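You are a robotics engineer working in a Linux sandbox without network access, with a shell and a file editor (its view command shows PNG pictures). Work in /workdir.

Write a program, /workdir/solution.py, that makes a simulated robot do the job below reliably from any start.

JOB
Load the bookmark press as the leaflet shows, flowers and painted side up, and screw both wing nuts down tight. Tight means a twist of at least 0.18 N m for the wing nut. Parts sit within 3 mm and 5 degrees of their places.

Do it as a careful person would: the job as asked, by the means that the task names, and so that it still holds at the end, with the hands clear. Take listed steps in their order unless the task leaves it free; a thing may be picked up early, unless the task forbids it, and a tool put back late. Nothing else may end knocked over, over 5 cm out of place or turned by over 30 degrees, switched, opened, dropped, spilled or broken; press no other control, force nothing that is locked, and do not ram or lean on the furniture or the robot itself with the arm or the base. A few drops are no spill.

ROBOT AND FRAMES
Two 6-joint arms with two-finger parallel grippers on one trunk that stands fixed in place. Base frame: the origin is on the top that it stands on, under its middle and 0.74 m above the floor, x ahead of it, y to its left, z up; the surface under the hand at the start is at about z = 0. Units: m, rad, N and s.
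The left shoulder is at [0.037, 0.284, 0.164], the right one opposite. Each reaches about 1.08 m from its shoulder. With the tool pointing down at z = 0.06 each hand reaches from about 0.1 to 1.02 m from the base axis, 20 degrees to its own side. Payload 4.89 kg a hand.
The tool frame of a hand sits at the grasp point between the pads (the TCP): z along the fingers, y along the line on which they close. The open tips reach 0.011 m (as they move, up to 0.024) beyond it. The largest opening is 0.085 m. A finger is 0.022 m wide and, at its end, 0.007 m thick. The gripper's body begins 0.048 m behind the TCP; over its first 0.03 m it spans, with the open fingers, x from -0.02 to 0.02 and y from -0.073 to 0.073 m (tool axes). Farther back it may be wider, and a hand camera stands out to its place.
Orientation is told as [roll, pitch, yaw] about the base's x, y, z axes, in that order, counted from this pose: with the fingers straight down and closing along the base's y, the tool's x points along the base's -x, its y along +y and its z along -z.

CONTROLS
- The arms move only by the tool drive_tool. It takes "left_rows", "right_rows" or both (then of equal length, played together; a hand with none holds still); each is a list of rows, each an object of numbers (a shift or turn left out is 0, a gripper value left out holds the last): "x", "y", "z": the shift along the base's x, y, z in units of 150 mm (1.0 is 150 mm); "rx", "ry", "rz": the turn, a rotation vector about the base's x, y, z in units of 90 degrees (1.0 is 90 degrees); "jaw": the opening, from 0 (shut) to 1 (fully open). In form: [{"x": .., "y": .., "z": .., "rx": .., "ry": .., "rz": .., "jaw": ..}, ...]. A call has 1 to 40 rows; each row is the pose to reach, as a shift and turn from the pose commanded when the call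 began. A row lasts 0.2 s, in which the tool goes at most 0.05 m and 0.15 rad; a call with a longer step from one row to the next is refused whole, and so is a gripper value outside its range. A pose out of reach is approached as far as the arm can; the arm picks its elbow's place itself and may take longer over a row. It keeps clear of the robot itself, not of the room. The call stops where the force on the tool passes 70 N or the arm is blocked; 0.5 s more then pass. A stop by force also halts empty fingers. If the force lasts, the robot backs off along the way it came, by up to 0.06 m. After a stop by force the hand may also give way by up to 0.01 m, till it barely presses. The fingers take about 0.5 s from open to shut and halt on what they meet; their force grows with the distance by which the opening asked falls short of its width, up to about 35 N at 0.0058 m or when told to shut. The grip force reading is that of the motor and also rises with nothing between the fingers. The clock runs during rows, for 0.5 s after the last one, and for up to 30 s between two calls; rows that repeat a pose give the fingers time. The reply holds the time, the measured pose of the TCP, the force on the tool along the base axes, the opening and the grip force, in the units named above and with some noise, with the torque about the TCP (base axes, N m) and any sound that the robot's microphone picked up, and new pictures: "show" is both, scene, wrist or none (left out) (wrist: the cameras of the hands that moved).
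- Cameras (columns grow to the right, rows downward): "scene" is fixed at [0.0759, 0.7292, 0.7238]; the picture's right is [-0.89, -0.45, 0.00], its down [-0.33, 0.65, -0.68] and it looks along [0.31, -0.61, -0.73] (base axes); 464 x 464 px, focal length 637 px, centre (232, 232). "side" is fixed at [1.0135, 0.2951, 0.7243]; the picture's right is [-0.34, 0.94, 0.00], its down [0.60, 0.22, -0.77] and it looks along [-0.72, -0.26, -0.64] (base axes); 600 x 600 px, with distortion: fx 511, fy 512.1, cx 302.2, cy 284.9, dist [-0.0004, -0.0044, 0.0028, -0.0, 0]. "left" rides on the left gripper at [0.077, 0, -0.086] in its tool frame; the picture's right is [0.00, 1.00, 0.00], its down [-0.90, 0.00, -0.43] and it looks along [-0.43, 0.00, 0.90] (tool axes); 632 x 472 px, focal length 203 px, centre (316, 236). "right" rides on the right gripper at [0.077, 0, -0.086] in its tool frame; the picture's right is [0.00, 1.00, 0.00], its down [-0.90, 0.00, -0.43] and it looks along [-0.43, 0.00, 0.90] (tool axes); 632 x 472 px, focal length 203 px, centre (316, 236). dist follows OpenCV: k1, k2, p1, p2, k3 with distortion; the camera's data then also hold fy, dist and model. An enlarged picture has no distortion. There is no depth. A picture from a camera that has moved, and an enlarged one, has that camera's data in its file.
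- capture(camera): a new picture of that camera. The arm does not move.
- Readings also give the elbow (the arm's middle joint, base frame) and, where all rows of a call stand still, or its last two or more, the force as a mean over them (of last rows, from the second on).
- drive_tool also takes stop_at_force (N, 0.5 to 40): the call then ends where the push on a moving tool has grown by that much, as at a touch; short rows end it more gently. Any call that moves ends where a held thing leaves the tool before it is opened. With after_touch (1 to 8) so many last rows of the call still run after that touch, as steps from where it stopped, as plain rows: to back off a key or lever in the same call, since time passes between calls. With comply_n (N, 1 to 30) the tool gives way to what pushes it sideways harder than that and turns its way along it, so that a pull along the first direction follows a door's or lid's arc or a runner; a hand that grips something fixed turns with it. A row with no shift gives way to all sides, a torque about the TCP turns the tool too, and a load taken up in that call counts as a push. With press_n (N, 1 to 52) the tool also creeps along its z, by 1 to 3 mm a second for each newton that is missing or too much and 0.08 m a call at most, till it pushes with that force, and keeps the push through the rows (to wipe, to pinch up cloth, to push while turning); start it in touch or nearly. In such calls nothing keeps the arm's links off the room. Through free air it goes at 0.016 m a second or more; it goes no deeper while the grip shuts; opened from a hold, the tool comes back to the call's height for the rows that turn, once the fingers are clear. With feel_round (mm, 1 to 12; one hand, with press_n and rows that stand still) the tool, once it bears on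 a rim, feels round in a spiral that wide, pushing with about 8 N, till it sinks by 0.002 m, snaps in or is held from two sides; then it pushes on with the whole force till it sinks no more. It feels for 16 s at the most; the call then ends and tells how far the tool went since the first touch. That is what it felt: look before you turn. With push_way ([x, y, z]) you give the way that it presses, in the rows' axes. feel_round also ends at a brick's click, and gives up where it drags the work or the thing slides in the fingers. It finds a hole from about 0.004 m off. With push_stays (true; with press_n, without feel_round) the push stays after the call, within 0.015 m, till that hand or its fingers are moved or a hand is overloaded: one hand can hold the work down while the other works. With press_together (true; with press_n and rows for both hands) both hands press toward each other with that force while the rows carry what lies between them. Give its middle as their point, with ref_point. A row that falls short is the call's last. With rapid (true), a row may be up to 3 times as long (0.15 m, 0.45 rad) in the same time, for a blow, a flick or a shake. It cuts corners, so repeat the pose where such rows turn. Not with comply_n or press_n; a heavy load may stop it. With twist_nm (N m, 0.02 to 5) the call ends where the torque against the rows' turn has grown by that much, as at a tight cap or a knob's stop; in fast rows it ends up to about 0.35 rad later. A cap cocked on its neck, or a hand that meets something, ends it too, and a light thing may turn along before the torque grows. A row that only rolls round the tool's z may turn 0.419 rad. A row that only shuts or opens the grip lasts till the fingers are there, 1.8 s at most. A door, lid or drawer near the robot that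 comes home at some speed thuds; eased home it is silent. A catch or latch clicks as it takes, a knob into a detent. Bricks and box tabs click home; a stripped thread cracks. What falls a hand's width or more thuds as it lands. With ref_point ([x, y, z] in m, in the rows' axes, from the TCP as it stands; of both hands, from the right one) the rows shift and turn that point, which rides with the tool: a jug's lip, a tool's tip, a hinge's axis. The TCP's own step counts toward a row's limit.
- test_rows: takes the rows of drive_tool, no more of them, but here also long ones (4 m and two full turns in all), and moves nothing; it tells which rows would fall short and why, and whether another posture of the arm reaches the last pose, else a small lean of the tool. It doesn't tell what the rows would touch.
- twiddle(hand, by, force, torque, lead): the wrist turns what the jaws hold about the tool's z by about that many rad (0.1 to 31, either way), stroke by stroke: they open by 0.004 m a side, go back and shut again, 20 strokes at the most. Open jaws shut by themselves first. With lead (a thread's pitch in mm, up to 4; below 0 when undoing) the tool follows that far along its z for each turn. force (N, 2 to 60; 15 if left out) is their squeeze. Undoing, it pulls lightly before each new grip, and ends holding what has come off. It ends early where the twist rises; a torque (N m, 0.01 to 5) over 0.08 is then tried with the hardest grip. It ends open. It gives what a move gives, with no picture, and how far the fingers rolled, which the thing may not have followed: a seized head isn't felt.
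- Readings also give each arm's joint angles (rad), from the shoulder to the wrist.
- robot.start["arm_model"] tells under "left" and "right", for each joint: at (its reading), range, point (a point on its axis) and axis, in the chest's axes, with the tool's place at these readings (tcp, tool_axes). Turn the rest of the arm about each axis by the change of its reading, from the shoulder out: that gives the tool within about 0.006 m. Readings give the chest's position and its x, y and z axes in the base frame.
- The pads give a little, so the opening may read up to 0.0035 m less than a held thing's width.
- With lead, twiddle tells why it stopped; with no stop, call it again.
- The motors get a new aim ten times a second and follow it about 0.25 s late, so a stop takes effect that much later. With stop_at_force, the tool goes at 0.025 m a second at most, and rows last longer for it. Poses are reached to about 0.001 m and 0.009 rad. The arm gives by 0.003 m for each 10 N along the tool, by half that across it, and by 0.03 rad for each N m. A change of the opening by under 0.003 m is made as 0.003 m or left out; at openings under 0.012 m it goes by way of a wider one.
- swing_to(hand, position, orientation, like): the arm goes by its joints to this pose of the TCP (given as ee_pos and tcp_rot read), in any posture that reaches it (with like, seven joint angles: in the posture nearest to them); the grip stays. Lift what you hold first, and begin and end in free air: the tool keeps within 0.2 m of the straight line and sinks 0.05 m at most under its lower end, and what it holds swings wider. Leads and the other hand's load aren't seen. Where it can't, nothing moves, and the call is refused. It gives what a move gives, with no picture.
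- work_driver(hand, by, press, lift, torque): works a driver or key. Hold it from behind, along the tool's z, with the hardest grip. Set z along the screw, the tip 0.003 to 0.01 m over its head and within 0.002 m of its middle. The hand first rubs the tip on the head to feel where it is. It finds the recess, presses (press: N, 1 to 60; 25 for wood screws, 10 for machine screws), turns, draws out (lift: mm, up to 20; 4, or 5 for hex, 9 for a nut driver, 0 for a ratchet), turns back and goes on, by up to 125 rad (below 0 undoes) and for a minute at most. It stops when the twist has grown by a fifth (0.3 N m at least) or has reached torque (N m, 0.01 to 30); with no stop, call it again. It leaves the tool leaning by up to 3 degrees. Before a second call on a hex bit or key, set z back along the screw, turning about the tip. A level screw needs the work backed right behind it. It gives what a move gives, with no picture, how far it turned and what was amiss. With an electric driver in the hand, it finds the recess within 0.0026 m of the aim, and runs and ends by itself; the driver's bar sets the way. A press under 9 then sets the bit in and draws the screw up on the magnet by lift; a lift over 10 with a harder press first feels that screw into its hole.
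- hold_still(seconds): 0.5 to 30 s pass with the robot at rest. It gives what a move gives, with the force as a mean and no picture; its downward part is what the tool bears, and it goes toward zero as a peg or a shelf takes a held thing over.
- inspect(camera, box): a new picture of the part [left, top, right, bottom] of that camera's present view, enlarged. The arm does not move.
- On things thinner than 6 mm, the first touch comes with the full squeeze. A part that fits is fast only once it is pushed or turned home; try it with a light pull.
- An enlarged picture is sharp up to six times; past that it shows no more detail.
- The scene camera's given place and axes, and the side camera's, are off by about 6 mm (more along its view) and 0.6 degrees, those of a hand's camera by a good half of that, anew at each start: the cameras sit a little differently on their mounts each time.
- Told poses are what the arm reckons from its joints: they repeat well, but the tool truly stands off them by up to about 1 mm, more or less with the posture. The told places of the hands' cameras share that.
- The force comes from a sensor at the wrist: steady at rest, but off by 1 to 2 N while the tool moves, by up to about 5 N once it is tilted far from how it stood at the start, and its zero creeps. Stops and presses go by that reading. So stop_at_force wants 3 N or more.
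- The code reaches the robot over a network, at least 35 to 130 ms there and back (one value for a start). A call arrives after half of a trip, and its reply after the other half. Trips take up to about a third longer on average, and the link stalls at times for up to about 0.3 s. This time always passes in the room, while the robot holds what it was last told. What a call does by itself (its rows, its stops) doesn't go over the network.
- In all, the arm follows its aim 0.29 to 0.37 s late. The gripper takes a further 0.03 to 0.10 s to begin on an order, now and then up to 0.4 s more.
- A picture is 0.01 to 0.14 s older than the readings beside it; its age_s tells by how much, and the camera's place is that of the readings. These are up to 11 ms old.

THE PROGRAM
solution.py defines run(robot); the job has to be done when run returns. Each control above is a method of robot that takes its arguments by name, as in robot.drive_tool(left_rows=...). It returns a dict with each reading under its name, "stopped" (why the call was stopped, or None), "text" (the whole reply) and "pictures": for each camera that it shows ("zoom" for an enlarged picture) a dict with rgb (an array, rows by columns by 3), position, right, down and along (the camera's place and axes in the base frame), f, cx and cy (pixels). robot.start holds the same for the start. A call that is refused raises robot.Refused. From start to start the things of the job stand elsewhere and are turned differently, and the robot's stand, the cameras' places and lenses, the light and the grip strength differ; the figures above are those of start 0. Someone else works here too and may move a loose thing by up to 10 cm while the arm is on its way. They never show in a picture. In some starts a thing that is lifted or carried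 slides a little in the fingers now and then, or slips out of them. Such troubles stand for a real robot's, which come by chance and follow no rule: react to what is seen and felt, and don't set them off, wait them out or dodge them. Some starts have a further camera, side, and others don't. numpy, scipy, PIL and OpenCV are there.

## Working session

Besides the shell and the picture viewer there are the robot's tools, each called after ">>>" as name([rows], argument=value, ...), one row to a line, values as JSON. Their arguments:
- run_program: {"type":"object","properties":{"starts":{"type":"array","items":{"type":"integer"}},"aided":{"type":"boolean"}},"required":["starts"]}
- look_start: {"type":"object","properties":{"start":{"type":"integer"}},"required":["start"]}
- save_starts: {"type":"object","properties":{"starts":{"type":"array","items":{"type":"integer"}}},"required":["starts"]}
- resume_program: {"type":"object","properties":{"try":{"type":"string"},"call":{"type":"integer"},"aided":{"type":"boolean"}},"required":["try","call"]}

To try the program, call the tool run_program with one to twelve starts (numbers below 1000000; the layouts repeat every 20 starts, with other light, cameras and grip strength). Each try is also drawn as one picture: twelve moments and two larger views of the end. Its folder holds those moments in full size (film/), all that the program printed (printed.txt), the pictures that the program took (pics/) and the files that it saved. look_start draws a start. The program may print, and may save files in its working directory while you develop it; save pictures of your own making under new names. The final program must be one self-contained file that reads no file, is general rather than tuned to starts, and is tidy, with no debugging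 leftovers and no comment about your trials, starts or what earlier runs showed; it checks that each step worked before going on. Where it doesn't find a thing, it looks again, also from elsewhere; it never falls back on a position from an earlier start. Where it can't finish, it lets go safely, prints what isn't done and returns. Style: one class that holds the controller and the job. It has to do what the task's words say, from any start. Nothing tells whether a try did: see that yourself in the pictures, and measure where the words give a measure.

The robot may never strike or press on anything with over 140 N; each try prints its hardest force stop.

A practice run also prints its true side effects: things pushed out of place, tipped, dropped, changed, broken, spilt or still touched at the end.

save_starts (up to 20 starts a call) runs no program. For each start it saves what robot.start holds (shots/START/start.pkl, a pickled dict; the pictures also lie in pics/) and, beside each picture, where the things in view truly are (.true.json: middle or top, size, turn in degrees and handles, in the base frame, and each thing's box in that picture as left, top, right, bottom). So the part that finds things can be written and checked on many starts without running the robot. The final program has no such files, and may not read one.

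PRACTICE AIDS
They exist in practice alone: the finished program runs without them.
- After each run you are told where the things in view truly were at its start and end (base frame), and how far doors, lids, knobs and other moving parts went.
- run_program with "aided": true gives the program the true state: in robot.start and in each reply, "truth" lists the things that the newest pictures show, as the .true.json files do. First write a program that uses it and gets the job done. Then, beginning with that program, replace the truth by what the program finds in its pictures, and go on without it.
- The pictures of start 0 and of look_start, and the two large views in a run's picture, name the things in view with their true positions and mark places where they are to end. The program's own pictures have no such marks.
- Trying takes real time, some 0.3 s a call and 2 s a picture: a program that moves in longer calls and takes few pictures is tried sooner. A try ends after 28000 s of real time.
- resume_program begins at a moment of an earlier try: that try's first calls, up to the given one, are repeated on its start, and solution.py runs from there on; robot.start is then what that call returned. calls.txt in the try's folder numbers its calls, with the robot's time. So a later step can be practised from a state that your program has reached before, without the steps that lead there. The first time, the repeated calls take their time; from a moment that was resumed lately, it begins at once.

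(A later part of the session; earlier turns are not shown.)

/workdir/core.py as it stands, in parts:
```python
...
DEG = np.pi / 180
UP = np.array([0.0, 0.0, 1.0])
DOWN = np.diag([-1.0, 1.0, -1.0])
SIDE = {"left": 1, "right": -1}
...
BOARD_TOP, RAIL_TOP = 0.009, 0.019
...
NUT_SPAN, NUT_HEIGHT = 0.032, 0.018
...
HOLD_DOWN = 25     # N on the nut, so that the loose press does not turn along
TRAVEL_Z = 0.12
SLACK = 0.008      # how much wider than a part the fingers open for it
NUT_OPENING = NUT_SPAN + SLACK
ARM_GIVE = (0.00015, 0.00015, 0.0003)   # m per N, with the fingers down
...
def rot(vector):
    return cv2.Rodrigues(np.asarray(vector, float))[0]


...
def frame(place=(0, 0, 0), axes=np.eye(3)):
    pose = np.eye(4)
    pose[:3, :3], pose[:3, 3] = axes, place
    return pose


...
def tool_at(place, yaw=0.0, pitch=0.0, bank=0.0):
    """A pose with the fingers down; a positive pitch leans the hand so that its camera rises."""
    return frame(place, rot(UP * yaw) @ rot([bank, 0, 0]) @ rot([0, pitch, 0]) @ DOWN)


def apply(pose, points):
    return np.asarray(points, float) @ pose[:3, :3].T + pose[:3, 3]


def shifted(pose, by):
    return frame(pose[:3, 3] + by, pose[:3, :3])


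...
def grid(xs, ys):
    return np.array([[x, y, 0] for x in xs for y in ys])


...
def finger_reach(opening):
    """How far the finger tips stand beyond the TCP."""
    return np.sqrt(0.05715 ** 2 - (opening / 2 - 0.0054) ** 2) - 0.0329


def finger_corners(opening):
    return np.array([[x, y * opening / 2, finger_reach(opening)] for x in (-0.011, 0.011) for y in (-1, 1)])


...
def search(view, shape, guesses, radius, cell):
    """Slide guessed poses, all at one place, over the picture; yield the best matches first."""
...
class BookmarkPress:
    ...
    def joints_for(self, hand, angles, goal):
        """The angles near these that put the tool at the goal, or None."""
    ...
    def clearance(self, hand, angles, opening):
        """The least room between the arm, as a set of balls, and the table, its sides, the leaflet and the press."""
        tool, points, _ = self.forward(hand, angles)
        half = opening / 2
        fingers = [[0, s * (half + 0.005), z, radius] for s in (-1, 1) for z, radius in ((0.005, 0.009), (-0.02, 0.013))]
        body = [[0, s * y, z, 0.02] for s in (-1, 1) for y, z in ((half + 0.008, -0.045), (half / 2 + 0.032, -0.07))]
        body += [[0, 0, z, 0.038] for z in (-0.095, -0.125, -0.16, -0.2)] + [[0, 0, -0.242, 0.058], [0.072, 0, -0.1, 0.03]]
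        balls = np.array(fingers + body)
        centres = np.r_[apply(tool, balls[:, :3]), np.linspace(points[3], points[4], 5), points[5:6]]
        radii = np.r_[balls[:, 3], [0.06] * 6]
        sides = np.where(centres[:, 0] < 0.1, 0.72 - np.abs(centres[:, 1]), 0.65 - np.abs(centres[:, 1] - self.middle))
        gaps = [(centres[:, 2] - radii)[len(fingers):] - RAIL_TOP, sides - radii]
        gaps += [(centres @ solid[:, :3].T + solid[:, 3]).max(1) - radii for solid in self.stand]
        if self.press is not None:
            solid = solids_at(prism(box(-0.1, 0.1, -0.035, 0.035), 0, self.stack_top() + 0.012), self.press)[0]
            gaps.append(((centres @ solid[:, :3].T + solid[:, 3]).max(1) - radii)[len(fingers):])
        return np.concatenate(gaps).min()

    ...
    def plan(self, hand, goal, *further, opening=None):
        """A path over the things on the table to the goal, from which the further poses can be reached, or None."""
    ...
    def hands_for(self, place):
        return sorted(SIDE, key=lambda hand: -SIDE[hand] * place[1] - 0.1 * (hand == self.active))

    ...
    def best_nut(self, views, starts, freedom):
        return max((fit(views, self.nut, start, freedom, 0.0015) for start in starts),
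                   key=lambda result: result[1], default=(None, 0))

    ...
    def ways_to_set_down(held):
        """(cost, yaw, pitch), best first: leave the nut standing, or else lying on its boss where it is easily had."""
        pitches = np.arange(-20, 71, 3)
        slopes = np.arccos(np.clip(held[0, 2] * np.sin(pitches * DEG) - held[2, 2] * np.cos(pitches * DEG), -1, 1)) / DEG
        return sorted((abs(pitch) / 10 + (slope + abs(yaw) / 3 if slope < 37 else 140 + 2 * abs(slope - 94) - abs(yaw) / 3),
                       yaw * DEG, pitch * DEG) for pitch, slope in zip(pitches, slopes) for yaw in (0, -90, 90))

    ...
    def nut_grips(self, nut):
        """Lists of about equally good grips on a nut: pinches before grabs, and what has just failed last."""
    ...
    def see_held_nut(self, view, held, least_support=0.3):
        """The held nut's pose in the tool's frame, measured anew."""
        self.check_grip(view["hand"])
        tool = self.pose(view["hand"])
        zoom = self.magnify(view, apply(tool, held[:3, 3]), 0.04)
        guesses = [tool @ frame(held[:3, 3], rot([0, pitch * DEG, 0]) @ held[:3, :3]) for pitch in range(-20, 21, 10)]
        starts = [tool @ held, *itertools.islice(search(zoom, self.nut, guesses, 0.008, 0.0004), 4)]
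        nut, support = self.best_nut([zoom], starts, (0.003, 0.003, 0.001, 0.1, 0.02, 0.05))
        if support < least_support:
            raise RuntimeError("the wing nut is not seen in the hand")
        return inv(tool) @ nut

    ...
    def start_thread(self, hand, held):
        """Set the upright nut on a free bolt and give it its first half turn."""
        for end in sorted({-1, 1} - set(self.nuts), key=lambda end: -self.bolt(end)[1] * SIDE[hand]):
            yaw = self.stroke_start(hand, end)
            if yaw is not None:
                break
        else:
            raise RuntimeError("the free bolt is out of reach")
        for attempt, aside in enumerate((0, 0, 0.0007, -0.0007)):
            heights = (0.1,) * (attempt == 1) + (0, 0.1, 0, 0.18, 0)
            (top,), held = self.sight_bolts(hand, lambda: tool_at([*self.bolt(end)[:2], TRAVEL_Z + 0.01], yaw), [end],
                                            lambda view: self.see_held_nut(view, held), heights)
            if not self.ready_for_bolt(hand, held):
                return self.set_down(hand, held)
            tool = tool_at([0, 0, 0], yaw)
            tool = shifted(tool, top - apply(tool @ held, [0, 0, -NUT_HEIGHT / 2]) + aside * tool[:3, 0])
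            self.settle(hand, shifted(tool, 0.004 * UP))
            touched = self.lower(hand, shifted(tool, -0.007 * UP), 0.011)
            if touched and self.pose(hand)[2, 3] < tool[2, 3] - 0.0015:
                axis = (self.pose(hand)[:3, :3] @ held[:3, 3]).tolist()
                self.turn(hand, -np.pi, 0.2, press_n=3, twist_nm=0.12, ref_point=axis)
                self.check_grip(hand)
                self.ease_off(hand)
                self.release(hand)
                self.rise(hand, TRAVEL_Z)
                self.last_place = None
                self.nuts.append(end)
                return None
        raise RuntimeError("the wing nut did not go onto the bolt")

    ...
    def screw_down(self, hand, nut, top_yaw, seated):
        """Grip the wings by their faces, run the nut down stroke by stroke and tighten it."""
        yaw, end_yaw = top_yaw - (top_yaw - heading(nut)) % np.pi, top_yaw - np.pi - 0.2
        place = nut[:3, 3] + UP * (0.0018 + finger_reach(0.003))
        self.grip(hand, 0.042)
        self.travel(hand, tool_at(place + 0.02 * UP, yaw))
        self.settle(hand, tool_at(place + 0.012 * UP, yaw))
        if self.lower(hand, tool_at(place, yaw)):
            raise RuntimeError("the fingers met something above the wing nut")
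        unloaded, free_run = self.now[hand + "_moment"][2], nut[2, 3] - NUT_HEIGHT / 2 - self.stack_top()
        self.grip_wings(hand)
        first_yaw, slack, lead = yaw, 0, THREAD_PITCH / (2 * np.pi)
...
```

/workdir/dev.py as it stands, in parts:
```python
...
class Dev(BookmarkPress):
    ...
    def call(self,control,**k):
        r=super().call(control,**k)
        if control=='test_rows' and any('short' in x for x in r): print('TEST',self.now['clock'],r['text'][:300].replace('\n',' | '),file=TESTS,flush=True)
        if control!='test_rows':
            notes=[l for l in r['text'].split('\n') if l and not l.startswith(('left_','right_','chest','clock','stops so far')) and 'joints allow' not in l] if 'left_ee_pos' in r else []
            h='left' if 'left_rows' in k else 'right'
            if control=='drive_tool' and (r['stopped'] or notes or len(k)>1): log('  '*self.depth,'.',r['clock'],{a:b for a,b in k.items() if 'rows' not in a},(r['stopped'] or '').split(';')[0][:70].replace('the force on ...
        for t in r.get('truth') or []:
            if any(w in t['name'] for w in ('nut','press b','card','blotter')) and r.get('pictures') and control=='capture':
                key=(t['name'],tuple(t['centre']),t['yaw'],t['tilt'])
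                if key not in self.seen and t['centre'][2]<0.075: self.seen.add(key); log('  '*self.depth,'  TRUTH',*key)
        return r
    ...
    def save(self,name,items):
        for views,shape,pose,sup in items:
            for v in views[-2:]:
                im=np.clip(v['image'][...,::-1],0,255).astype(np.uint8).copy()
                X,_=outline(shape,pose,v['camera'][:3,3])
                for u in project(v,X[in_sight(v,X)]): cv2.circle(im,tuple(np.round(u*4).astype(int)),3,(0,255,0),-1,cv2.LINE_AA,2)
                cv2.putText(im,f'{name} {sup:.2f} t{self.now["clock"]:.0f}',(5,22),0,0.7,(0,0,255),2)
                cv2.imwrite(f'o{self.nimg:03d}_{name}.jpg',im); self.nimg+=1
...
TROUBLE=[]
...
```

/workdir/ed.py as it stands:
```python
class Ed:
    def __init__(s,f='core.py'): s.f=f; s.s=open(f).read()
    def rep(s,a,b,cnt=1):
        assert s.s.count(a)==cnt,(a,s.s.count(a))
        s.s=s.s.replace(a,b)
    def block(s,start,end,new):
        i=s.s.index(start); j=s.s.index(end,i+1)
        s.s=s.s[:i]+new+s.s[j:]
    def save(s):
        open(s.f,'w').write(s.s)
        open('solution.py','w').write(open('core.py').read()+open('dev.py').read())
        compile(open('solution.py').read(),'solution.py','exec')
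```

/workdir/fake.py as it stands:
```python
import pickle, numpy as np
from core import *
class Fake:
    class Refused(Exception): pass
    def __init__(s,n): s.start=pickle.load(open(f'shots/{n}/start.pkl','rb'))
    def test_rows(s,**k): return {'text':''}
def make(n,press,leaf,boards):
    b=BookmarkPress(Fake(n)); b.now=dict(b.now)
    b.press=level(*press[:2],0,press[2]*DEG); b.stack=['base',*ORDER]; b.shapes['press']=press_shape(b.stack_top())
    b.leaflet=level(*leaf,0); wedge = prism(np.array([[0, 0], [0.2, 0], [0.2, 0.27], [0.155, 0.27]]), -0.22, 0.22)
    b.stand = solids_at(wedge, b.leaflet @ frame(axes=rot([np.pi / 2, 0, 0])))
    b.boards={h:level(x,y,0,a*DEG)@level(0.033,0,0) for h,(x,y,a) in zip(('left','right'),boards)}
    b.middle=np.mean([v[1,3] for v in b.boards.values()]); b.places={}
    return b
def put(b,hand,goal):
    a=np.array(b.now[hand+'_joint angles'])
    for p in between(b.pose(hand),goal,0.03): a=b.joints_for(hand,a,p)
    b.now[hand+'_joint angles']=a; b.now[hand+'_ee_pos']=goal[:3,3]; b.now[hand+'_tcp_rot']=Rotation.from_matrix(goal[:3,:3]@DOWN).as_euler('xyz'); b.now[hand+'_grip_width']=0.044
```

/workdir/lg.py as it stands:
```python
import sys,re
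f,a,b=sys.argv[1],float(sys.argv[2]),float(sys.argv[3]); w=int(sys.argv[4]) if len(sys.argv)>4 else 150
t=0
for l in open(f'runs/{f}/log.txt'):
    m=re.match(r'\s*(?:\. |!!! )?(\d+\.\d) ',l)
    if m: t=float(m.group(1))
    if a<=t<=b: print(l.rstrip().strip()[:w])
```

```bash
cd /workdir && cat > e1.py <<'E'
from ed import Ed
e=Ed()
e.rep('''        guesses = [tool @ frame(held[:3, 3], rot([0, pitch * DEG, 0]) @ held[:3, :3]) for pitch in range(-20, 21, 10)]
        starts = [tool @ held, *itertools.islice(search(zoom, self.nut, guesses, 0.008, 0.0004), 4)]
        nut, support = self.best_nut([zoom], starts, (0.003, 0.003, 0.001, 0.1, 0.02, 0.05))
''','''        slides = itertools.product((0, -9, 9, -18, 18), range(-20, 21, 10), [0])
        guesses = [tool @ frame(held[:3, 3], rot(np.array(slide) * DEG) @ held[:3, :3]) for slide in slides]
        starts = [tool @ held, *itertools.islice(search(zoom, self.nut, guesses, 0.008, 0.0004), 6)]
        nut, support = self.best_nut([zoom], starts, (0.003, 0.003, 0.001, 0.1, 0.05, 0.05))
''')
e.rep('''        sides = np.where(centres[:, 0] < 0.1, 0.72 - np.abs(centres[:, 1]), 0.65 - np.abs(centres[:, 1] - self.middle))
        gaps = [(centres[:, 2] - radii)[len(fingers):] - RAIL_TOP, sides - radii]
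''','''        x, y, z = centres.T
        wall = np.maximum(WALL_CORNER[0] - x, WALL_CORNER[1] + self.middle - y) - 1.25 * radii
        gaps = [(z - radii)[len(fingers):] - RAIL_TOP, 0.72 - np.abs(y) - radii, wall]
''')
e.rep('''as a set of balls, and the table, its sides, the leaflet and the press."""''','''as a set of balls, and the table, the room, the leaflet and the press."""''')
e.rep('''TRAVEL_Z = 0.12
''','''TRAVEL_Z = 0.12
WALL_CORNER = (0.24, 0.6)   # a wall stands at the table's left edge: from this x on, and this far from its middle
''')
e.rep("UP * (0.0018 + finger_reach(0.003))","UP * (0.0028 + finger_reach(0.003))")
e.rep("tool[2, 3] - 0.0015:\n                axis","tool[2, 3] - 0.0017:\n                axis")
e.save()
e=Ed('dev.py')
e.rep("        for t in r.get('truth') or []:","        if 'leant' in r['text']: TROUBLE.insert(0,'LEANT %.0f'%self.now['clock'])\n        for t in r.get('truth') or []:")
e.rep("and 'joints allow' not in l]","and 'joints allow' not in l and 'hardest press' not in l]")
e.save()
E
python3 e1.py && python3 -c "import solution" && cat > t2.py <<'E'
from fake import *
b=make(9,(0.27,-0.07,-2),(0.454,-0.05),((0.2936,0.237,2),(0.3047,-0.3345,0)))
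for h in SIDE: put(b,h,tool_at([0.38,0.33*SIDE[h],0.45]))
rng=np.random.default_rng(0)
base=dict(b.now)
for x,y in ((0.365,0.4435),(0.3,0.42),(0.45,0.45),(0.25,0.47),(0.38,0.49),(0.4,0.41),(0.2,0.5)):
    out=[]
    for yaw in (-160,-70,20,110):
        nut=frame([x,y,0.0069],rot(UP*yaw*DEG)@rot([np.pi/2,0,0]))
        res='NONE'
        for k,(hand,tool) in enumerate(itertools.chain(*(itertools.product(b.hands_for(nut[:3,3]),g) for g in b.nut_grips(nut)))):
            b.now=dict(base)
            if b.plan(hand,shifted(tool,0.04*UP),tool,opening=NUT_OPENING):
                res=f'{hand[0]}{k} t{np.arccos(-tool[2,2])/DEG:.0f}'
                put(b,hand,shifted(tool,UP*(0.12-tool[2,3])))
                held=inv(tool)@nut
                points = np.r_[apply(held, b.nut["edges"][:, 0]), finger_corners(NUT_SPAN)]
                spots = apply(b.boards[hand], grid([-0.008], SIDE[hand]*np.array([0.084, 0.034])))
                for i,((_, yw, pitch), spot) in enumerate(itertools.product(b.ways_to_set_down(held), spots)):
                    t = tool_at([0, 0, 0], yw, pitch)
                    t = shifted(t, [*(spot - apply(t, held[:3, 3]))[:2], BOARD_TOP - apply(t, points)[:, 2].min()])
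                    if b.plan(hand, shifted(t, 0.025 * UP), t): res+=f' down{i}'; break
                else: res+=' NODOWN'
                break
        out.append(res)
    print(x,y,out,flush=True)
E
time python3 t2.py
```

```text
0.365 0.4435 ['l28 t20 down0', 'l5 t10 down0', 'l0 t20 down0', 'r37 t10 down0']Traceback (most recent call last):
  File "/workdir/t2.py", line 15, in <module>
    put(b,hand,shifted(tool,UP*(0.12-tool[2,3])))
    ~~~^^^^^^^^^^^^^^^^^^^^^^^^^^^^^^^^^^^^^^^^^^
  File "/workdir/fake.py", line 17, in put
    for p in between(b.pose(hand),goal,0.03): a=b.joints_for(hand,a,p)
                                                ~~~~~~~~~~~~^^^^^^^^^^
  File "/workdir/core.py", line 464, in joints_for
    tool, points, axes = self.forward(hand, angles)
                         ~~~~~~~~~~~~^^^^^^^^^^^^^^
  File "/workdir/core.py", line 453, in forward
    for point, axis, angle in zip(np.array(arm["point"]), np.array(arm["axis"]), angles - arm["at"]):
                                                                                 ~~~~~~~^~~~~~~~~~~
TypeError: unsupported operand type(s) for -: 'NoneType' and 'list'

real	0m10.555s
user	0m10.699s
sys	0m0.039s
```

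```bash
cd /workdir && cat >> fake.py <<'E'
def along(b,hand,path):
    a=np.array(b.now[hand+'_joint angles'])
    for p in path: a=b.joints_for(hand,a,p)
    b.now[hand+'_joint angles']=a; b.now[hand+'_ee_pos']=p[:3,3]; b.now[hand+'_tcp_rot']=Rotation.from_matrix(p[:3,:3]@DOWN).as_euler('xyz'); b.now[hand+'_grip_width']=0.032
E
sed -i 's/if b.plan(hand,shifted(tool,0.04\*UP),tool,opening=NUT_OPENING):/if (pp:=b.plan(hand,shifted(tool,0.04*UP),tool,opening=NUT_OPENING)):/; s/put(b,hand,shifted(tool,UP\*(0.12-tool\[2,3\])))/along(b,hand,pp+between(pp[-1],shifted(tool,UP*(0.12-tool[2,3])),0.04))/' t2.py && time python3 t2.py; sed -n 707,781p core.py; sed -n 829,848p core.py
```

```text
0.365 0.4435 ['l28 t20 down0', 'l5 t10 down0', 'l0 t20 down0', 'r37 t10 down0']
0.3 0.42 ['l1 t10 down0', 'l2 t0 down0', 'l0 t20 down0', 'l2 t0 down0']
0.45 0.45 ['l31 t35 down0', 'r11 t20 down0', 'l0 t20 down0', 'r38 t20 down0']
0.25 0.47 ['l31 t35 down0', 'r11 t20 down0', 'l3 t50 down5', 'r37 t10 down0']
0.38 0.49 ['l31 t35 down0', 'r14 t50 down7', 'l3 t50 down5', 'l28 t20 down0']
0.4 0.41 ['r13 t0 down0', 'l0 t20 down0', 'l0 t20 down0', 'r13 t0 down0']
0.2 0.5 ['r37 t10 down0', 'r11 t20 down0', 'r11 t20 down0', 'r38 t20 down0']
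            views.append(self.look(hand))
        return views

    def tints(self, view, points):
        """The colours at those of the points that are in sight."""
        seen = points[in_sight(view, points)]
        if not len(seen):
            return np.zeros((0, 2))
        return chroma(sample(view["image"], project(view, seen)[None])[0]) - self.wood.get(view["hand"], 0)

    def coloured(self, view, kind, points):
        tints, tolerance = self.tints(view, points), 0.035 + 0.12 * norm(TINT[kind]) + 0.06 * (kind == "base")
        return len(tints) > len(points) / 4 and norm(np.median(tints, 0) - TINT[kind]) < tolerance

    def find_slabs(self, views, kind, guesses, radius, freedom):
        """(pose, support) of the sheets of this kind, or the press, near the guessed poses; the clearest first."""
        shape, face, found = self.shapes[kind], self.stack[-1] if kind == "press" else kind, []
        border = grid(np.linspace(-0.088, 0.088, 23), (-0.022, 0.022))
        for view in views:
            matches = (pose for pose in search(view, shape, guesses, radius, 0.002)
                       if self.coloured(view, face, apply(pose, border)))
            for match in itertools.islice(matches, 6):
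                result = fit([view], shape, match, freedom, 0.004)
                found.append(fit(views, shape, result[0], freedom, 0.004) if views[1:] and result[1] > 0.35 else result)
        return distinct([(pose, support) for pose, support in found if support > (0.4 if kind == "press" else 0.46)])

    def any_way_round(self, views, kind, middle, radius, freedom, slope=0.0, bank=0.0):
        lean = frame(axes=rot([0, slope, 0]) @ rot([bank, 0, 0]))
        return self.find_slabs(views, kind, [level(*middle, yaw * DEG) @ lean for yaw in range(-87, 91, 3)], radius, freedom)

    def may_lie(self, sheet):
        """Whether a sheet at this pose would be clear of the table and of the leaflet, which shows pictures of sheets."""
        return room(apply(sheet, grid((-0.088, 0, 0.088), (-0.021, 0.021))), [TABLE, *self.stand]) > 0

    def look_twice(self, place):
        """Yield two views of a place, from either side of it."""
        hand = self.choose(self.hands_for(place)[0])
        self.grip(hand, 0.085)
        y = np.clip(place[1], -0.4, 0.4)
        x = np.clip(place[0], np.interp(abs(y), (0.15, 0.3), (0.29, 0.35)), self.leaflet[0, 3] - 0.06)
        for yaw in sorted((-55 * DEG, 55 * DEG), key=lambda yaw: abs(yaw - lean_and_yaw(self.pose(hand))[1])):
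            self.travel(hand, tool_at([x, y, 0.17], yaw))
            yield self.look(hand)

    def calibrate(self, hand, views, sheets):
        """Find how the camera sits, such that all its views agree on where the sheets lie."""
        marks = []
        for view, (index, (kind, pose)) in itertools.product(views, enumerate(sheets)):
            guesses = [pose @ level(0, 0, 0, yaw * DEG) for yaw in (0, -1.5, 1.5)]
            for seen, _ in self.find_slabs([view], kind, guesses, 0.02, STEADY)[:1]:
                points, tangents = outline(self.shapes[kind], seen, view["camera"][:3, 3])
                shown = in_sight(view, points)
                offset, strength, way, _ = edge_offsets(view, points[shown], tangents[shown], 0.0004)
                marks.append((view["camera"], index, apply(inv(seen), points[shown]),
                              apply(inv(view["camera"]), points[shown] + way * offset[:, None]),
                              way @ view["camera"][:3, :3] * strength[:, None]))
        if len(marks) < 8:
            raise RuntimeError(f"the {hand} camera shows too few sheets to be calibrated")

        def unpack(values):
            return frame(values[:3], rot(values[3:6])), [
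                level(pose[0, 3] + x, pose[1, 3] + y, RAIL_TOP + THICKNESS[kind], heading(pose) + yaw)
                for (kind, pose), (x, y, yaw) in zip(sheets, values[6:].reshape(-1, 3))]

        def misses(values):
            error, poses = unpack(values)
            return 1000 * np.concatenate([np.sum((apply(inv(camera @ error) @ poses[index], points) - seen) * way, 1)
                                          for camera, index, points, seen, way in marks] + [0.05 * values])

        result = least_squares(misses, np.zeros(6 + 3 * len(sheets)), loss="cauchy", f_scale=0.4, x_scale=0.001)
        if np.median(np.abs(result.fun)) > 0.35:
            raise RuntimeError(f"the {hand} camera's views do not agree")
        error, poses = unpack(result.x)
        self.mount[hand] = self.mount[hand] @ error
        for view in views:
        if not self.see_press(overviews[::len(OVERVIEW)]):
            raise RuntimeError("the press was not found")

    def see_press(self, views):
        """Find the press, about where it was or farther off; False if the views do not show it."""
        place = (0.32, self.middle) if self.press is None else self.press[:2, 3]
        found = [match for radius in (0.012, 0.06, 0.2)
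                 for match in self.any_way_round(views, "press", (*place, self.stack_top()), radius, FLAT)]
        for pose, _ in distinct(found)[:1]:
            yaw = 0 if self.press is None else heading(self.press)
            self.press = level(*pose[:2, 3], 0, yaw + wrap(2 * (heading(pose) - yaw)) / 2)
        return bool(found)

    def see_board(self, views, place):
        """Find the rest board at this place anew, as it may have shifted."""
        shape = self.shapes["rest board"]
        for hand, board in self.boards.items():
            if np.abs(apply(inv(board), place)).max() < 0.17:
                guesses = [board @ level(0, 0, 0, yaw * DEG) for yaw in range(-8, 9, 2)]
                starts = [board, *itertools.islice(search(views[0], shape, guesses, 0.03, 0.002), 3)]
real	0m49.844s
user	0m49.914s
sys	0m0.048s
```

>>> run_program(starts=[9,205,215,206,219,214], aided=true)

```text
start 9: the program ran to its end; ended at 1182 s after 845 calls; force stops 0; side effects: none; picture: runs/041_start9/film.png
truly, at the start (base frame, m): bookmark press base middle [0.27, -0.071, 0.031], turned -2.0 degrees; corrugated card middle [0.33, 0.154, 0.021], turned 2.0 degrees; pansy blotter middle [0.338, -0.419, 0.022], turned 0.0 degrees; corrugated card middle [0.338, -0.335, 0.021], turned 0.0 degrees; daisy blotter middle [0.325, 0.322, 0.022], turned 2.0 degrees; corrugated card middle [0.327, 0.238, 0.021], turned 2.0 degrees; painted press board middle [0.338, -0.251, 0.025], turned 0.0 degrees; wing nut middle [0.115, 0.159, 0.007], turned 87.0 degrees; wing nut middle [0.386, -0.481, 0.007], turned -144.0 degrees; bookmark press leaflet middle [0.557, -0.05, 0.133], turned -90.0 degrees; blotter rest board middle [0.305, -0.335, 0.01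], turned -90.0 degrees
truly, at the end (base frame, m): bookmark press base middle [0.27, -0.069, 0.031], turned -4.0 degrees; corrugated card middle [0.27, -0.069, 0.04], turned -4.0 degrees; pansy blotter middle [0.27, -0.069, 0.026], turned -4.0 degrees; corrugated card middle [0.269, -0.068, 0.022], turned -4.0 degrees; daisy blotter middle [0.27, -0.069, 0.035], turned -4.0 degrees; corrugated card middle [0.27, -0.069, 0.031], turned -4.0 degrees; painted press board middle [0.27, -0.068, 0.048], turned -4.0 degrees; wing nut middle [0.192, -0.063, 0.063], turned -51.0 degrees; wing nut middle [0.348, -0.074, 0.063], turned 127.0 degrees
The press is loaded and both wing nuts are tight.
153 slip_on: row 12 (right hand): SLIP; the comman; 855 take_nut: the right hand does not hold its par

start 205: the program ran to its end; ended at 1041 s after 740 calls; force stops 0; side effects: none; picture: runs/041_start205/film.png
truly, at the start (base frame, m): bookmark press base middle [0.29, 0.061, 0.031], turned 159.0 degrees; corrugated card middle [0.371, 0.235, 0.021], turned 9.0 degrees; pansy blotter middle [0.375, -0.327, 0.022], turned 4.0 degrees; corrugated card middle [0.369, -0.243, 0.021], turned 4.0 degrees; daisy blotter middle [0.344, 0.401, 0.022], turned 9.0 degrees; corrugated card middle [0.358, 0.318, 0.021], turned 9.0 degrees; painted press board middle [0.362, -0.159, 0.025], turned 4.0 degrees; wing nut middle [0.384, 0.487, 0.007], turned 83.0 degrees; wing nut middle [0.219, -0.128, 0.011], turned 8.0 degrees; bookmark press leaflet middle [0.616, 0.008, 0.133], turned -91.0 degrees; brush washer plug middle [0.824, 0.2, 0.06], turned 90.0 degrees; card rest board middle [0.325, 0.313, 0.01], turned -81.0 degrees; pencil sharpener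 crank middle [0.937, -0.21, 0.119], turned to -0.0 degrees (shut 0.0, open 360.0); brush washer cord middle [0.863, 0.195, 0.009]; bud vase middle [0.85, 0.0, 0.067], turned 0.0 degrees; lid rest board middle [0.555, 0.15, -0.164], turned -90.0 degrees
truly, at the end (base frame, m): bookmark press base middle [0.291, 0.06, 0.031], turned 158.0 degrees; corrugated card middle [0.291, 0.06, 0.04], turned -22.0 degrees; pansy blotter middle [0.291, 0.061, 0.026], turned -22.0 degrees; corrugated card middle [0.291, 0.06, 0.022], turned -22.0 degrees; daisy blotter middle [0.29, 0.06, 0.035], turned -22.0 degrees; corrugated card middle [0.291, 0.06, 0.031], turned -22.0 degrees; painted press board middle [0.291, 0.06, 0.048], turned -22.0 degrees; wing nut middle [0.219, 0.089, 0.063], turned -47.0 degrees; wing nut middle [0.364, 0.031, 0.063], turned -48.0 degrees; card rest board middle [0.325, 0.313, 0.01], turned -81.0 degrees
truly, parts that move: pencil sharpener crank turns from 0 (shut) to 360 (open) degrees: -0 at the start, -0 to -0 on the way, -0 at the end
The press is loaded and both wing nuts are tight.
477 see_held_nut: the wing nut is not seen in the

start 215: the program ran to its end; ended at 1212 s after 523 calls; force stops 0; side effects: none; picture: runs/041_start215/film.png
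truly, at the start (base frame, m): bookmark press base middle [0.273, 0.019, 0.031], turned 37.0 degrees; corrugated card middle [0.371, 0.247, 0.021], turned 2.0 degrees; pansy blotter middle [0.368, -0.319, 0.022], turned 4.0 degrees; corrugated card middle [0.362, -0.235, 0.021], turned 4.0 degrees; daisy blotter middle [0.365, 0.415, 0.022], turned 2.0 degrees; corrugated card middle [0.368, 0.331, 0.021], turned 2.0 degrees; painted press board middle [0.357, -0.152, 0.025], turned 4.0 degrees; wing nut middle [0.423, 0.473, 0.007], turned -22.0 degrees; wing nut middle [0.213, -0.34, 0.016], turned -10.0 degrees; bookmark press leaflet middle [0.597, 0.019, 0.133], turned -91.0 degrees; blotter rest board middle [0.329, -0.238, 0.01], turned -86.0 degrees; bud vase middle [0.85, 0.0, 0.067], turned 0.0 degrees; card rest board middle [0.335, 0.33, 0.01], turned -88.0 degrees
truly, at the end (base frame, m): bookmark press base middle [0.275, 0.021, 0.031], turned 38.0 degrees; corrugated card middle [0.371, 0.247, 0.021], turned 2.0 degrees; pansy blotter middle [0.285, 0.009, 0.052], turned 32.0 degrees; corrugated card middle [0.276, 0.021, 0.022], turned 38.0 degrees; daisy blotter middle [0.365, 0.415, 0.022], turned 2.0 degrees; corrugated card middle [0.368, 0.331, 0.021], turned 2.0 degrees; painted press board middle [0.357, -0.152, 0.025], turned 4.0 degrees; wing nut middle [0.423, 0.473, 0.007], turned -22.0 degrees; wing nut middle [0.215, -0.34, 0.016], turned -10.0 degrees; card rest board middle [0.335, 0.33, 0.01], turned -88.0 degrees
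Stopped: the pansy blotter was not found.
Not done: lay the pansy blotter, lay the card, lay the daisy blotter, lay the card, lay the painted board, screw a wing nut tight, screw a wing nut tight.
118 slip_on: row 5 (right hand): SLIP; the command; 215 slip_on: row 15 (right hand): SLIP; the comman; 303 find_sheet: the pansy blotter was not found; 402 find_sheet: the pansy blotter was not found; 501 find_sheet: the pansy blotter was not found; 601 find_sheet: the pansy blotter was not found; 701 find_sheet: the pansy blot

start 206: the program ran to its end; ended at 984 s after 741 calls; force stops 0; side effects: none; picture: runs/041_start206/film.png
truly, at the start (base frame, m): bookmark press base middle [0.324, -0.051, 0.031], turned 126.0 degrees; corrugated card middle [0.313, 0.173, 0.021], turned 1.0 degrees; pansy blotter middle [0.338, -0.419, 0.022], turned 0.0 degrees; corrugated card middle [0.338, -0.335, 0.021], turned 0.0 degrees; daisy blotter middle [0.311, 0.341, 0.022], turned 1.0 degrees; corrugated card middle [0.312, 0.257, 0.021], turned 1.0 degrees; painted press board middle [0.338, -0.251, 0.025], turned 0.0 degrees; wing nut middle [0.182, 0.004, 0.007], turned -53.0 degrees; wing nut middle [0.142, -0.227, 0.007], turned -46.0 degrees; bookmark press leaflet middle [0.569, -0.049, 0.133], turned -91.0 degrees; brush washer plug middle [0.774, 0.1, 0.06], turned 90.0 degrees; blotter rest board middle [0.305, -0.335, 0.01], turned -90.0 degrees; bud vase middle [0.8, -0.1, 0.067], turned 0.0 degrees; brush washer bowl middle [0.91, 0.102, 0.083], turned 90.0 degrees; brush washer scrub mat middle [0.91, 0.1, 0.057], turned to -0.0 degrees (shut 0.0, open 360.0)
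truly, at the end (base frame, m): bookmark press base middle [0.326, -0.051, 0.031], turned 125.0 degrees; corrugated card middle [0.327, -0.052, 0.04], turned -55.0 degrees; pansy blotter middle [0.327, -0.052, 0.026], turned -55.0 degrees; corrugated card middle [0.326, -0.052, 0.022], turned -55.0 degrees; daisy blotter middle [0.326, -0.051, 0.035], turned -55.0 degrees; corrugated card middle [0.326, -0.052, 0.031], turned -55.0 degrees; painted press board middle [0.326, -0.052, 0.048], turned -55.0 degrees; wing nut middle [0.281, 0.013, 0.063], turned -48.0 degrees; wing nut middle [0.371, -0.115, 0.063], turned -46.0 degrees
truly, parts that move: brush washer scrub mat turns from 0 (shut) to 360 (open) degrees: -0 at the start, -0 to -0 on the way, -0 at the end
The press is loaded and both wing nuts are tight.

start 219: the program ran to its end; ended at 1327 s after 980 calls; force stops 0; side effects: none; picture: runs/041_start219/film.png
truly, at the start (base frame, m): bookmark press base middle [0.339, -0.045, 0.031], turned -64.0 degrees; corrugated card middle [0.374, 0.168, 0.021], turned 1.0 degrees; pansy blotter middle [0.384, -0.43, 0.022], turned -1.0 degrees; corrugated card middle [0.385, -0.346, 0.021], turned -1.0 degrees; daisy blotter middle [0.372, 0.336, 0.022], turned 1.0 degrees; corrugated card middle [0.373, 0.252, 0.021], turned 1.0 degrees; painted press board middle [0.386, -0.262, 0.025], turned -1.0 degrees; wing nut middle [0.181, 0.081, 0.007], turned 163.0 degrees; wing nut middle [0.374, -0.514, 0.007], turned 86.0 degrees; bookmark press leaflet middle [0.609, -0.011, 0.133], turned -91.0 degrees; bud vase middle [0.85, -0.1, 0.067], turned 0.0 degrees; card rest board middle [0.34, 0.252, 0.01], turned -89.0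 degrees; blotter rest board middle [0.352, -0.346, 0.01], turned -91.0 degrees
truly, at the end (base frame, m): bookmark press base middle [0.341, -0.045, 0.031], turned -65.0 degrees; corrugated card middle [0.34, -0.045, 0.031], turned -65.0 degrees; pansy blotter middle [0.34, -0.044, 0.026], turned -65.0 degrees; corrugated card middle [0.34, -0.044, 0.022], turned -64.0 degrees; daisy blotter middle [0.34, -0.045, 0.035], turned -65.0 degrees; corrugated card middle [0.34, -0.045, 0.04], turned -65.0 degrees; painted press board middle [0.34, -0.045, 0.048], turned -65.0 degrees; wing nut middle [0.307, 0.026, 0.063], turned 123.0 degrees; wing nut middle [0.374, -0.115, 0.063], turned 135.0 degrees; blotter rest board middle [0.352, -0.346, 0.01], turned -91.0 degrees
The press is loaded and both wing nuts are tight.
154 slip_on: row 6 (right hand): SLIP; the command; 295 take_sheet: row 4 (left hand): SLIP; the comma; 640 start_thread: row 6 (left hand): SLIP; the com

start 214: the program ran to its end; ended at 1187 s after 932 calls; force stops 0; side effects: none; picture: runs/041_start214/film.png
truly, at the start (base frame, m): bookmark press base middle [0.275, -0.003, 0.031], turned 23.0 degrees; corrugated card middle [0.323, 0.201, 0.021], turned -4.0 degrees; pansy blotter middle [0.329, -0.387, 0.022], turned 5.0 degrees; corrugated card middle [0.321, -0.304, 0.021], turned 5.0 degrees; daisy blotter middle [0.335, 0.369, 0.022], turned -4.0 degrees; corrugated card middle [0.329, 0.285, 0.021], turned -4.0 degrees; painted press board middle [0.314, -0.22, 0.025], turned 5.0 degrees; wing nut middle [0.195, 0.397, 0.016], turned 29.0 degrees; wing nut middle [0.119, -0.14, 0.007], turned 66.0 degrees; bookmark press leaflet middle [0.565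, -0.002, 0.133], turned -92.0 degrees; blotter rest board middle [0.289, -0.306, 0.01], turned -85.0 degrees; brush washer plug middle [0.774, 0.15, 0.06], turned 90.0 degrees; bud vase middle [0.8, -0.05, 0.067], turned 0.0 degrees; pencil sharpener crank middle [0.887, -0.26, 0.119], turned to -0.0 degrees (shut 0.0, open 360.0); brush washer cord middle [0.813, 0.145, 0.009]; lantern base middle [0.582, -0.41, -0.163], turned -90.0 degrees
truly, at the end (base frame, m): bookmark press base middle [0.274, -0.001, 0.031], turned 22.0 degrees; corrugated card middle [0.275, -0.001, 0.04], turned 22.0 degrees; pansy blotter middle [0.274, -0.001, 0.026], turned 21.0 degrees; corrugated card middle [0.275, -0.001, 0.022], turned 22.0 degrees; daisy blotter middle [0.275, -0.001, 0.035], turned 21.0 degrees; corrugated card middle [0.274, -0.001, 0.031], turned 22.0 degrees; painted press board middle [0.275, -0.001, 0.048], turned 22.0 degrees; wing nut middle [0.202, -0.03, 0.063], turned 133.0 degrees; wing nut middle [0.347, 0.028, 0.063], turned 133.0 degrees
truly, parts that move: pencil sharpener crank turns from 0 (shut) to 360 (open) degrees: -0 at the start, -0 to -0 on the way, -0 at the end
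The press is loaded and both wing nuts are tight.
495 see_held_nut: the wing nut is not seen in the
```

```bash
cd /workdir; python3 lg.py 041_start215 195 305 150 | head -30; ls runs/041_start215/*.pkl; cat /tmp/s.py; sed -n 881,1030p core.py
```

```text
. 204.4 {'stop_at_force': 3}  [0.3755, -0.3188, 0.0341] 0.067 F [0.3, 0.4, -0.1] Mz 0.02 w 0.0644 []
HOLD 0.0559 37.3 2.9
-> take_sheet  (right [7.9 0.3 12.2 h-179.7 t179.7])
208.3 slip_on right pansy blotter [7.9 0.3 12.2 h-179.7 t179.7]
-> see_held_sheet  [7.7 0.3 12.3 h-179.8 t179.8] [0.71, 0.66]
-> see_bolt  [ 0.2107 -0.0275  0.063 ] [0.52, 0.52, 0.39]
-> see_bolt  [0.3344 0.0667 0.063 ] [0.63, 0.62, 0.58]
. 215.3 {} row 15 (right hand): the held thing left the tool [0.2793, 0.024, 0.0893] 0.658 F [0.5, 0.3, -0.1] Mz 0.02 w 0.0496 []
!!! 215.3 slip_on stopped in row 15 (right hand): the held thing left the tool; the commanded pose is now the measured one
218.7 lay pansy blotter
TRUTH pansy blotter (0.281, 0.006, 0.052) 31.0 90
220.2 find_sheet pansy blotter
-> find_slabs pansy blotter (([508.3 109.0 13.9 h87.3 t30.7] 0.5354) ([507.9 -82.9 15.7 h89.8 t23.0] 0.4798)) [0.56, 0.55, 0.54, 0.53]
-> find_slabs pansy blotter (([474.2 9.8 47.3 h88.2 t52.9] 0.6156)) [0.69, 0.62, 0.58, 0.58]
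-> find_slabs pansy blotter (([500.3 -95.2 32.8 h89.6 t24.0] 0.4829)) [0.55, 0.5, 0.48, 0.48]
-> find_slabs pansy blotter (([493.9 -104.5 57.4 h90.0 t37.1] 0.469)) [0.57, 0.5, 0.47, 0.41]
!!! 302.6 find_sheet the pansy blotter was not found
runs/041_start215/spot00.pkl
runs/041_start215/spot01.pkl
runs/041_start215/spot02.pkl
runs/041_start215/spot03.pkl
runs/041_start215/spot04.pkl
runs/041_start215/spot05.pkl
runs/041_start215/spot06.pkl
runs/041_start215/spot07.pkl
runs/041_start215/spot08.pkl
runs/041_start215/spot09.pkl
runs/041_start215/spot10.pkl
runs/041_start215/spot11.pkl
import sys; sys.path.insert(0,'/workdir')
from fake import *
import glob
def load(f):
    d=pickle.load(open(f,'rb'))
    for v in d['views']: v['image']=cv2.imdecode(v['image'],1).astype(np.float32)
    b=BookmarkPress(Fake(0)); b.wood=d['wood']; b.stand=d['stand']; b.press=d['press']; b.stack=d['stack']
    return b,d
if __name__=='__main__':
  for f in sorted(glob.glob('/workdir/runs/037_start14/spot0[01].pkl')):
    b,d=load(f); print(f,d['place'],b.wood)
    pose=level(0.322,-0.3037,0.023,4.9*DEG)
    border = grid(np.linspace(-0.088, 0.088, 23), (-0.022, 0.022))
    for v in d['views']:
        t=b.tints(v,apply(pose,border)); print(v['hand'],v['camera'][:3,3].round(2),len(t),np.median(t,0) if len(t) else None,b.coloured(v,'card',apply(pose,border)),fit([v],b.shapes['card'],pose,LOOSE)[1])
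    cv2.imwrite('/workdir/v/s14_%s.png'%f[-5],np.hstack([v['image'][...,::-1] for v in d['views']]))

    def levelled(self, views, kind, sheet, support):
        """The sheet's pose, made exactly level if it seems to lie flat on the table, on a rest board or on the rails."""
        heights = apply(sheet, grid((-0.095, 0.095), (-0.028, 0.028)))[:, 2]
        tops = np.array([0, BOARD_TOP, RAIL_TOP]) + THICKNESS[kind]
        top = tops[np.abs(tops - heights.min()).argmin()]
        if np.abs(heights - top).max() < 0.012:
            flat, flat_support = fit(views, self.shapes[kind], level(*sheet[:2, 3], top, heading(sheet)), FLAT, 0.003)
            if flat_support > support - 0.1 or np.abs(heights - top).max() < 0.0025:
                return flat
        return sheet

    def flowers_up(self, view, kind, sheet):
        tints = self.tints(view, apply(sheet, grid(np.linspace(-0.055, 0.055, 23), (-0.008, 0.008))))
        return kind == "card" or np.sum(norm(tints - TINT[kind], axis=1) > 0.3) > 0.25 * max(len(tints), 20)

    def spot_sheet(self, views, kind, place, radius):
        """The pose of the face-up sheet of this kind that is nearest to a place, however it lies, or None."""
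        def possible(pose):
            afloat = room(apply(pose, self.shapes[kind]["edges"][:, 0]), [TABLE, *self.things()])
            return self.may_lie(pose) and afloat < 0.012 and any(self.flowers_up(view, kind, pose) for view in views)

        found = []
        for z, slope, bank in LIES:
            matches = self.any_way_round(views, kind, (*place[:2], z), radius, LOOSE, slope * DEG, bank * DEG)
            found = distinct(found + [match for match in matches if possible(match[0])])
            if any(support > 0.62 and norm(pose[:2, 3] - place[:2]) < 0.05 for pose, support in found):
                break
        found.sort(key=lambda sheet: norm(sheet[0][:2, 3] - place[:2]) - 0.3 * sheet[1])
        return self.levelled(views, kind, *found[0]) if found else None

    def find_sheet(self, kind):
        """The pose of the sheet in work, looked for where it was last and then all over the table."""
        around = [np.array([0.35, self.middle + y, 0]) for y in (0, 0.3, -0.3)]
        for place in around if self.last_place is None else [self.last_place] + around:
            sheet = self.spot_sheet(list(self.look_twice(place)), kind, place, 0.16)
            if sheet is not None:
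                self.last_place = sheet[:3, 3]
                return sheet
        raise RuntimeError(f"the {kind} was not found")

    def things(self):
        """The solids of the press, the rest boards and the sheets that still lie on them."""
        things = [(self.shapes["press"], shifted(self.press, UP * self.stack_top()))]
        things += [(self.shapes["rest board"], pose) for pose in self.boards.values()]
        things += [(self.shapes[kind], pose) for kind, poses in self.places.items() for pose in poses]
        return [solid for thing in things for solid in solids_at(*thing)]

    def clutter(self):
        return [TABLE, *self.stand, *self.things()]

    def pinches(self, kind, sheet):
        """Yield the pinches on a sheet's long edges that the hand has room for, those in its middle first.

        Each is the tool's pose in the sheet's frame, with the open tips level with its top, and the width to grip.
        """
        solids, bank = self.clutter(), np.arcsin(sheet[2, 1])
        slants = (0, bank) if 0.1 < abs(bank) < 0.55 else (0,)
        for along, slant, turn in itertools.product((0.008, 0.028, 0.055, 0.08), slants, (0, np.pi)):
            width = SHEET_WIDTH * np.cos(slant) + THICKNESS[kind] * abs(np.sin(slant))
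            tool = frame([along * np.cos(turn), 0, -THICKNESS[kind] / 2], rot([-slant, 0, 0]) @ rot(UP * turn) @ DOWN)
            edges = apply(inv(tool), grid([0], (-SHEET_WIDTH / 2, SHEET_WIDTH / 2)))
            tool = tool @ frame([0, 0, edges[:, 2].max() - finger_reach(width + SLACK)])
            if all(room(apply(sheet @ tool, gripper_points(width + SLACK) + depth * UP), solids) > -0.0005
                   for depth in (0.002, -0.015, -0.03, -0.045)):
                yield tool, width

    def strokes(self, kind, sheet):
        """(tool's pose, shift) of the free strokes that would move a sheet: to a pinch, or else into the open.

        A sheet that lies flat is drawn along by its face; one that leans is pushed by an end or its upper edge.
        """
        solids, lean, strokes = self.stand + self.things(), np.sign(sheet[2, 1]) * (abs(sheet[2, 1]) > 0.1), []
        face = apply(sheet, grid(np.linspace(-0.092, 0.092, 13), np.linspace(-0.025, 0.025, 5)))
        edges = (0, 180) if abs(sheet[2, 1]) > 0.72 else (0, 180, -90 * lean)
        for angle in np.array(edges if lean else range(0, 360, 30)) * DEG:
            way, tips, yaw = rot(UP * (heading(sheet) + angle))[:, 0], sheet[:3, 3], heading(sheet) + np.pi / 2
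            if lean:
                edge = [-0.095 * np.cos(angle), -0.028 * np.sin(angle) - 0.008 * lean * np.cos(angle) ** 2, 0]
                tips, yaw = apply(sheet, edge) - 0.015 * way - 0.002 * UP, heading(sheet) + angle
            tool, before = tool_at(tips + UP * finger_reach(0.012), yaw), None
            for far in np.arange(0, 0.125, 0.01):
                goal, moved = shifted(sheet, far * way), np.r_[face + UP * 0.002, apply(tool, gripper_points(0.012))]
                if room(moved + far * way, solids) < -0.001 or goal[0, 3] < min(0.21, sheet[0, 3]):
                    break
                along = next((abs(pinch[0, 3]) for pinch, _ in self.pinches(kind, goal)), None)
                if None not in (along, before):
                    strokes.append((far + 1.5 * max(along, before), tool, (far + 0.004) * way))
                elif far > 0.015:
                    spaces = [min(room(point[None] * [1, 1, 0], solids), 0.03) for point in face[::2] + far * way]
                    strokes.append((1 - np.mean(spaces), tool, (far + 0.004) * way))
                before = along
        return [stroke[1:] for stroke in sorted(strokes, key=lambda stroke: stroke[0])]

    def draw_clear(self, kind, sheet):
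        """Move a sheet that the fingers cannot get at, with the first of the strokes that a hand can make."""
        place, strokes = sheet[:3, 3], self.strokes(kind, sheet)[:35]
        for hand, (tool, shift), turn in itertools.product(self.hands_for(place), strokes, (0, np.pi)):
            tool = tool @ level(0, 0, 0, turn)
            path = self.plan(self.choose(hand, place), shifted(tool, 0.03 * UP), tool, shifted(tool, shift), opening=0.012)
            if path:
                break
        else:
            raise RuntimeError(f"the {kind} is out of reach")
        self.grip(hand, 0.012)
        self.go(hand, path)
        touched = self.lower(hand, shifted(tool, -0.004 * UP))
        if abs(sheet[2, 1]) > 0.1:
            self.move(hand, shifted(self.pose(hand), 0.001 * touched * UP))
            self.follow(hand, between(self.pose(hand), shifted(self.pose(hand), shift), 0.003), stop_at_force=4)
        elif touched:
            stroke = [self.pose(hand)] * 4 + between(self.pose(hand), shifted(self.pose(hand), shift), 0.003)
            self.call("drive_tool", **{hand + "_rows": self.rows(stroke[0], stroke)}, press_n=4)
        self.last_place = place + shift / 2
        self.rise(hand, TRAVEL_Z)

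    def take_sheet(self, kind, sheet):
        """Pinch a sheet and lift it. Returns the hand and the sheet's pose in the tool's frame.

        The open finger tips feel whether there is room beside the sheet; if there is none, it is drawn clear.
        """
        def pinch(depth):
            return sheet @ tool @ frame(depth * UP)

        def look_again():
            views = [self.look(hand)]
            for match in self.find_slabs(views, kind, [sheet], 0.008, STEADY)[:1]:
                return self.levelled(views, kind, *match)
            raise RuntimeError(f"the {kind} is no longer where it was")

        blocked = []
        for hand, (tool, width) in itertools.product(self.hands_for(sheet[:3, 3]), self.pinches(kind, sheet)):
            if any(abs(tool[0, 3] - along) < 0.025 for along in blocked):
                continue
            path = self.plan(self.choose(hand, sheet[:3, 3]), pinch(-0.045), pinch(0.005), opening=width + SLACK)
            if path is None:
                continue
            self.grip(hand, width + SLACK)
            self.go(hand, path)
            sheet = look_again()
            self.settle(hand, pinch(-0.035))
            self.lower(hand, pinch(THICKNESS[kind] + 0.0026))
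            if (inv(pinch(0)) @ self.pose(hand))[2, 3] > 0.002 + 0.002 * (abs(pinch(0)[2, 1]) > 0.2):
                self.move(hand, self.pose(hand) @ frame(UP * (finger_reach(width + SLACK) - finger_reach(width))))
                return hand, self.take_hold(hand, sheet, (width - 0.004, width + 0.004), self.free_rails)
            self.move(hand, pinch(-0.045))
            blocked.append(tool[0, 3])
        self.draw_clear(kind, sheet)
        raise RuntimeError(f"the fingers found no room beside the {kind}")
```

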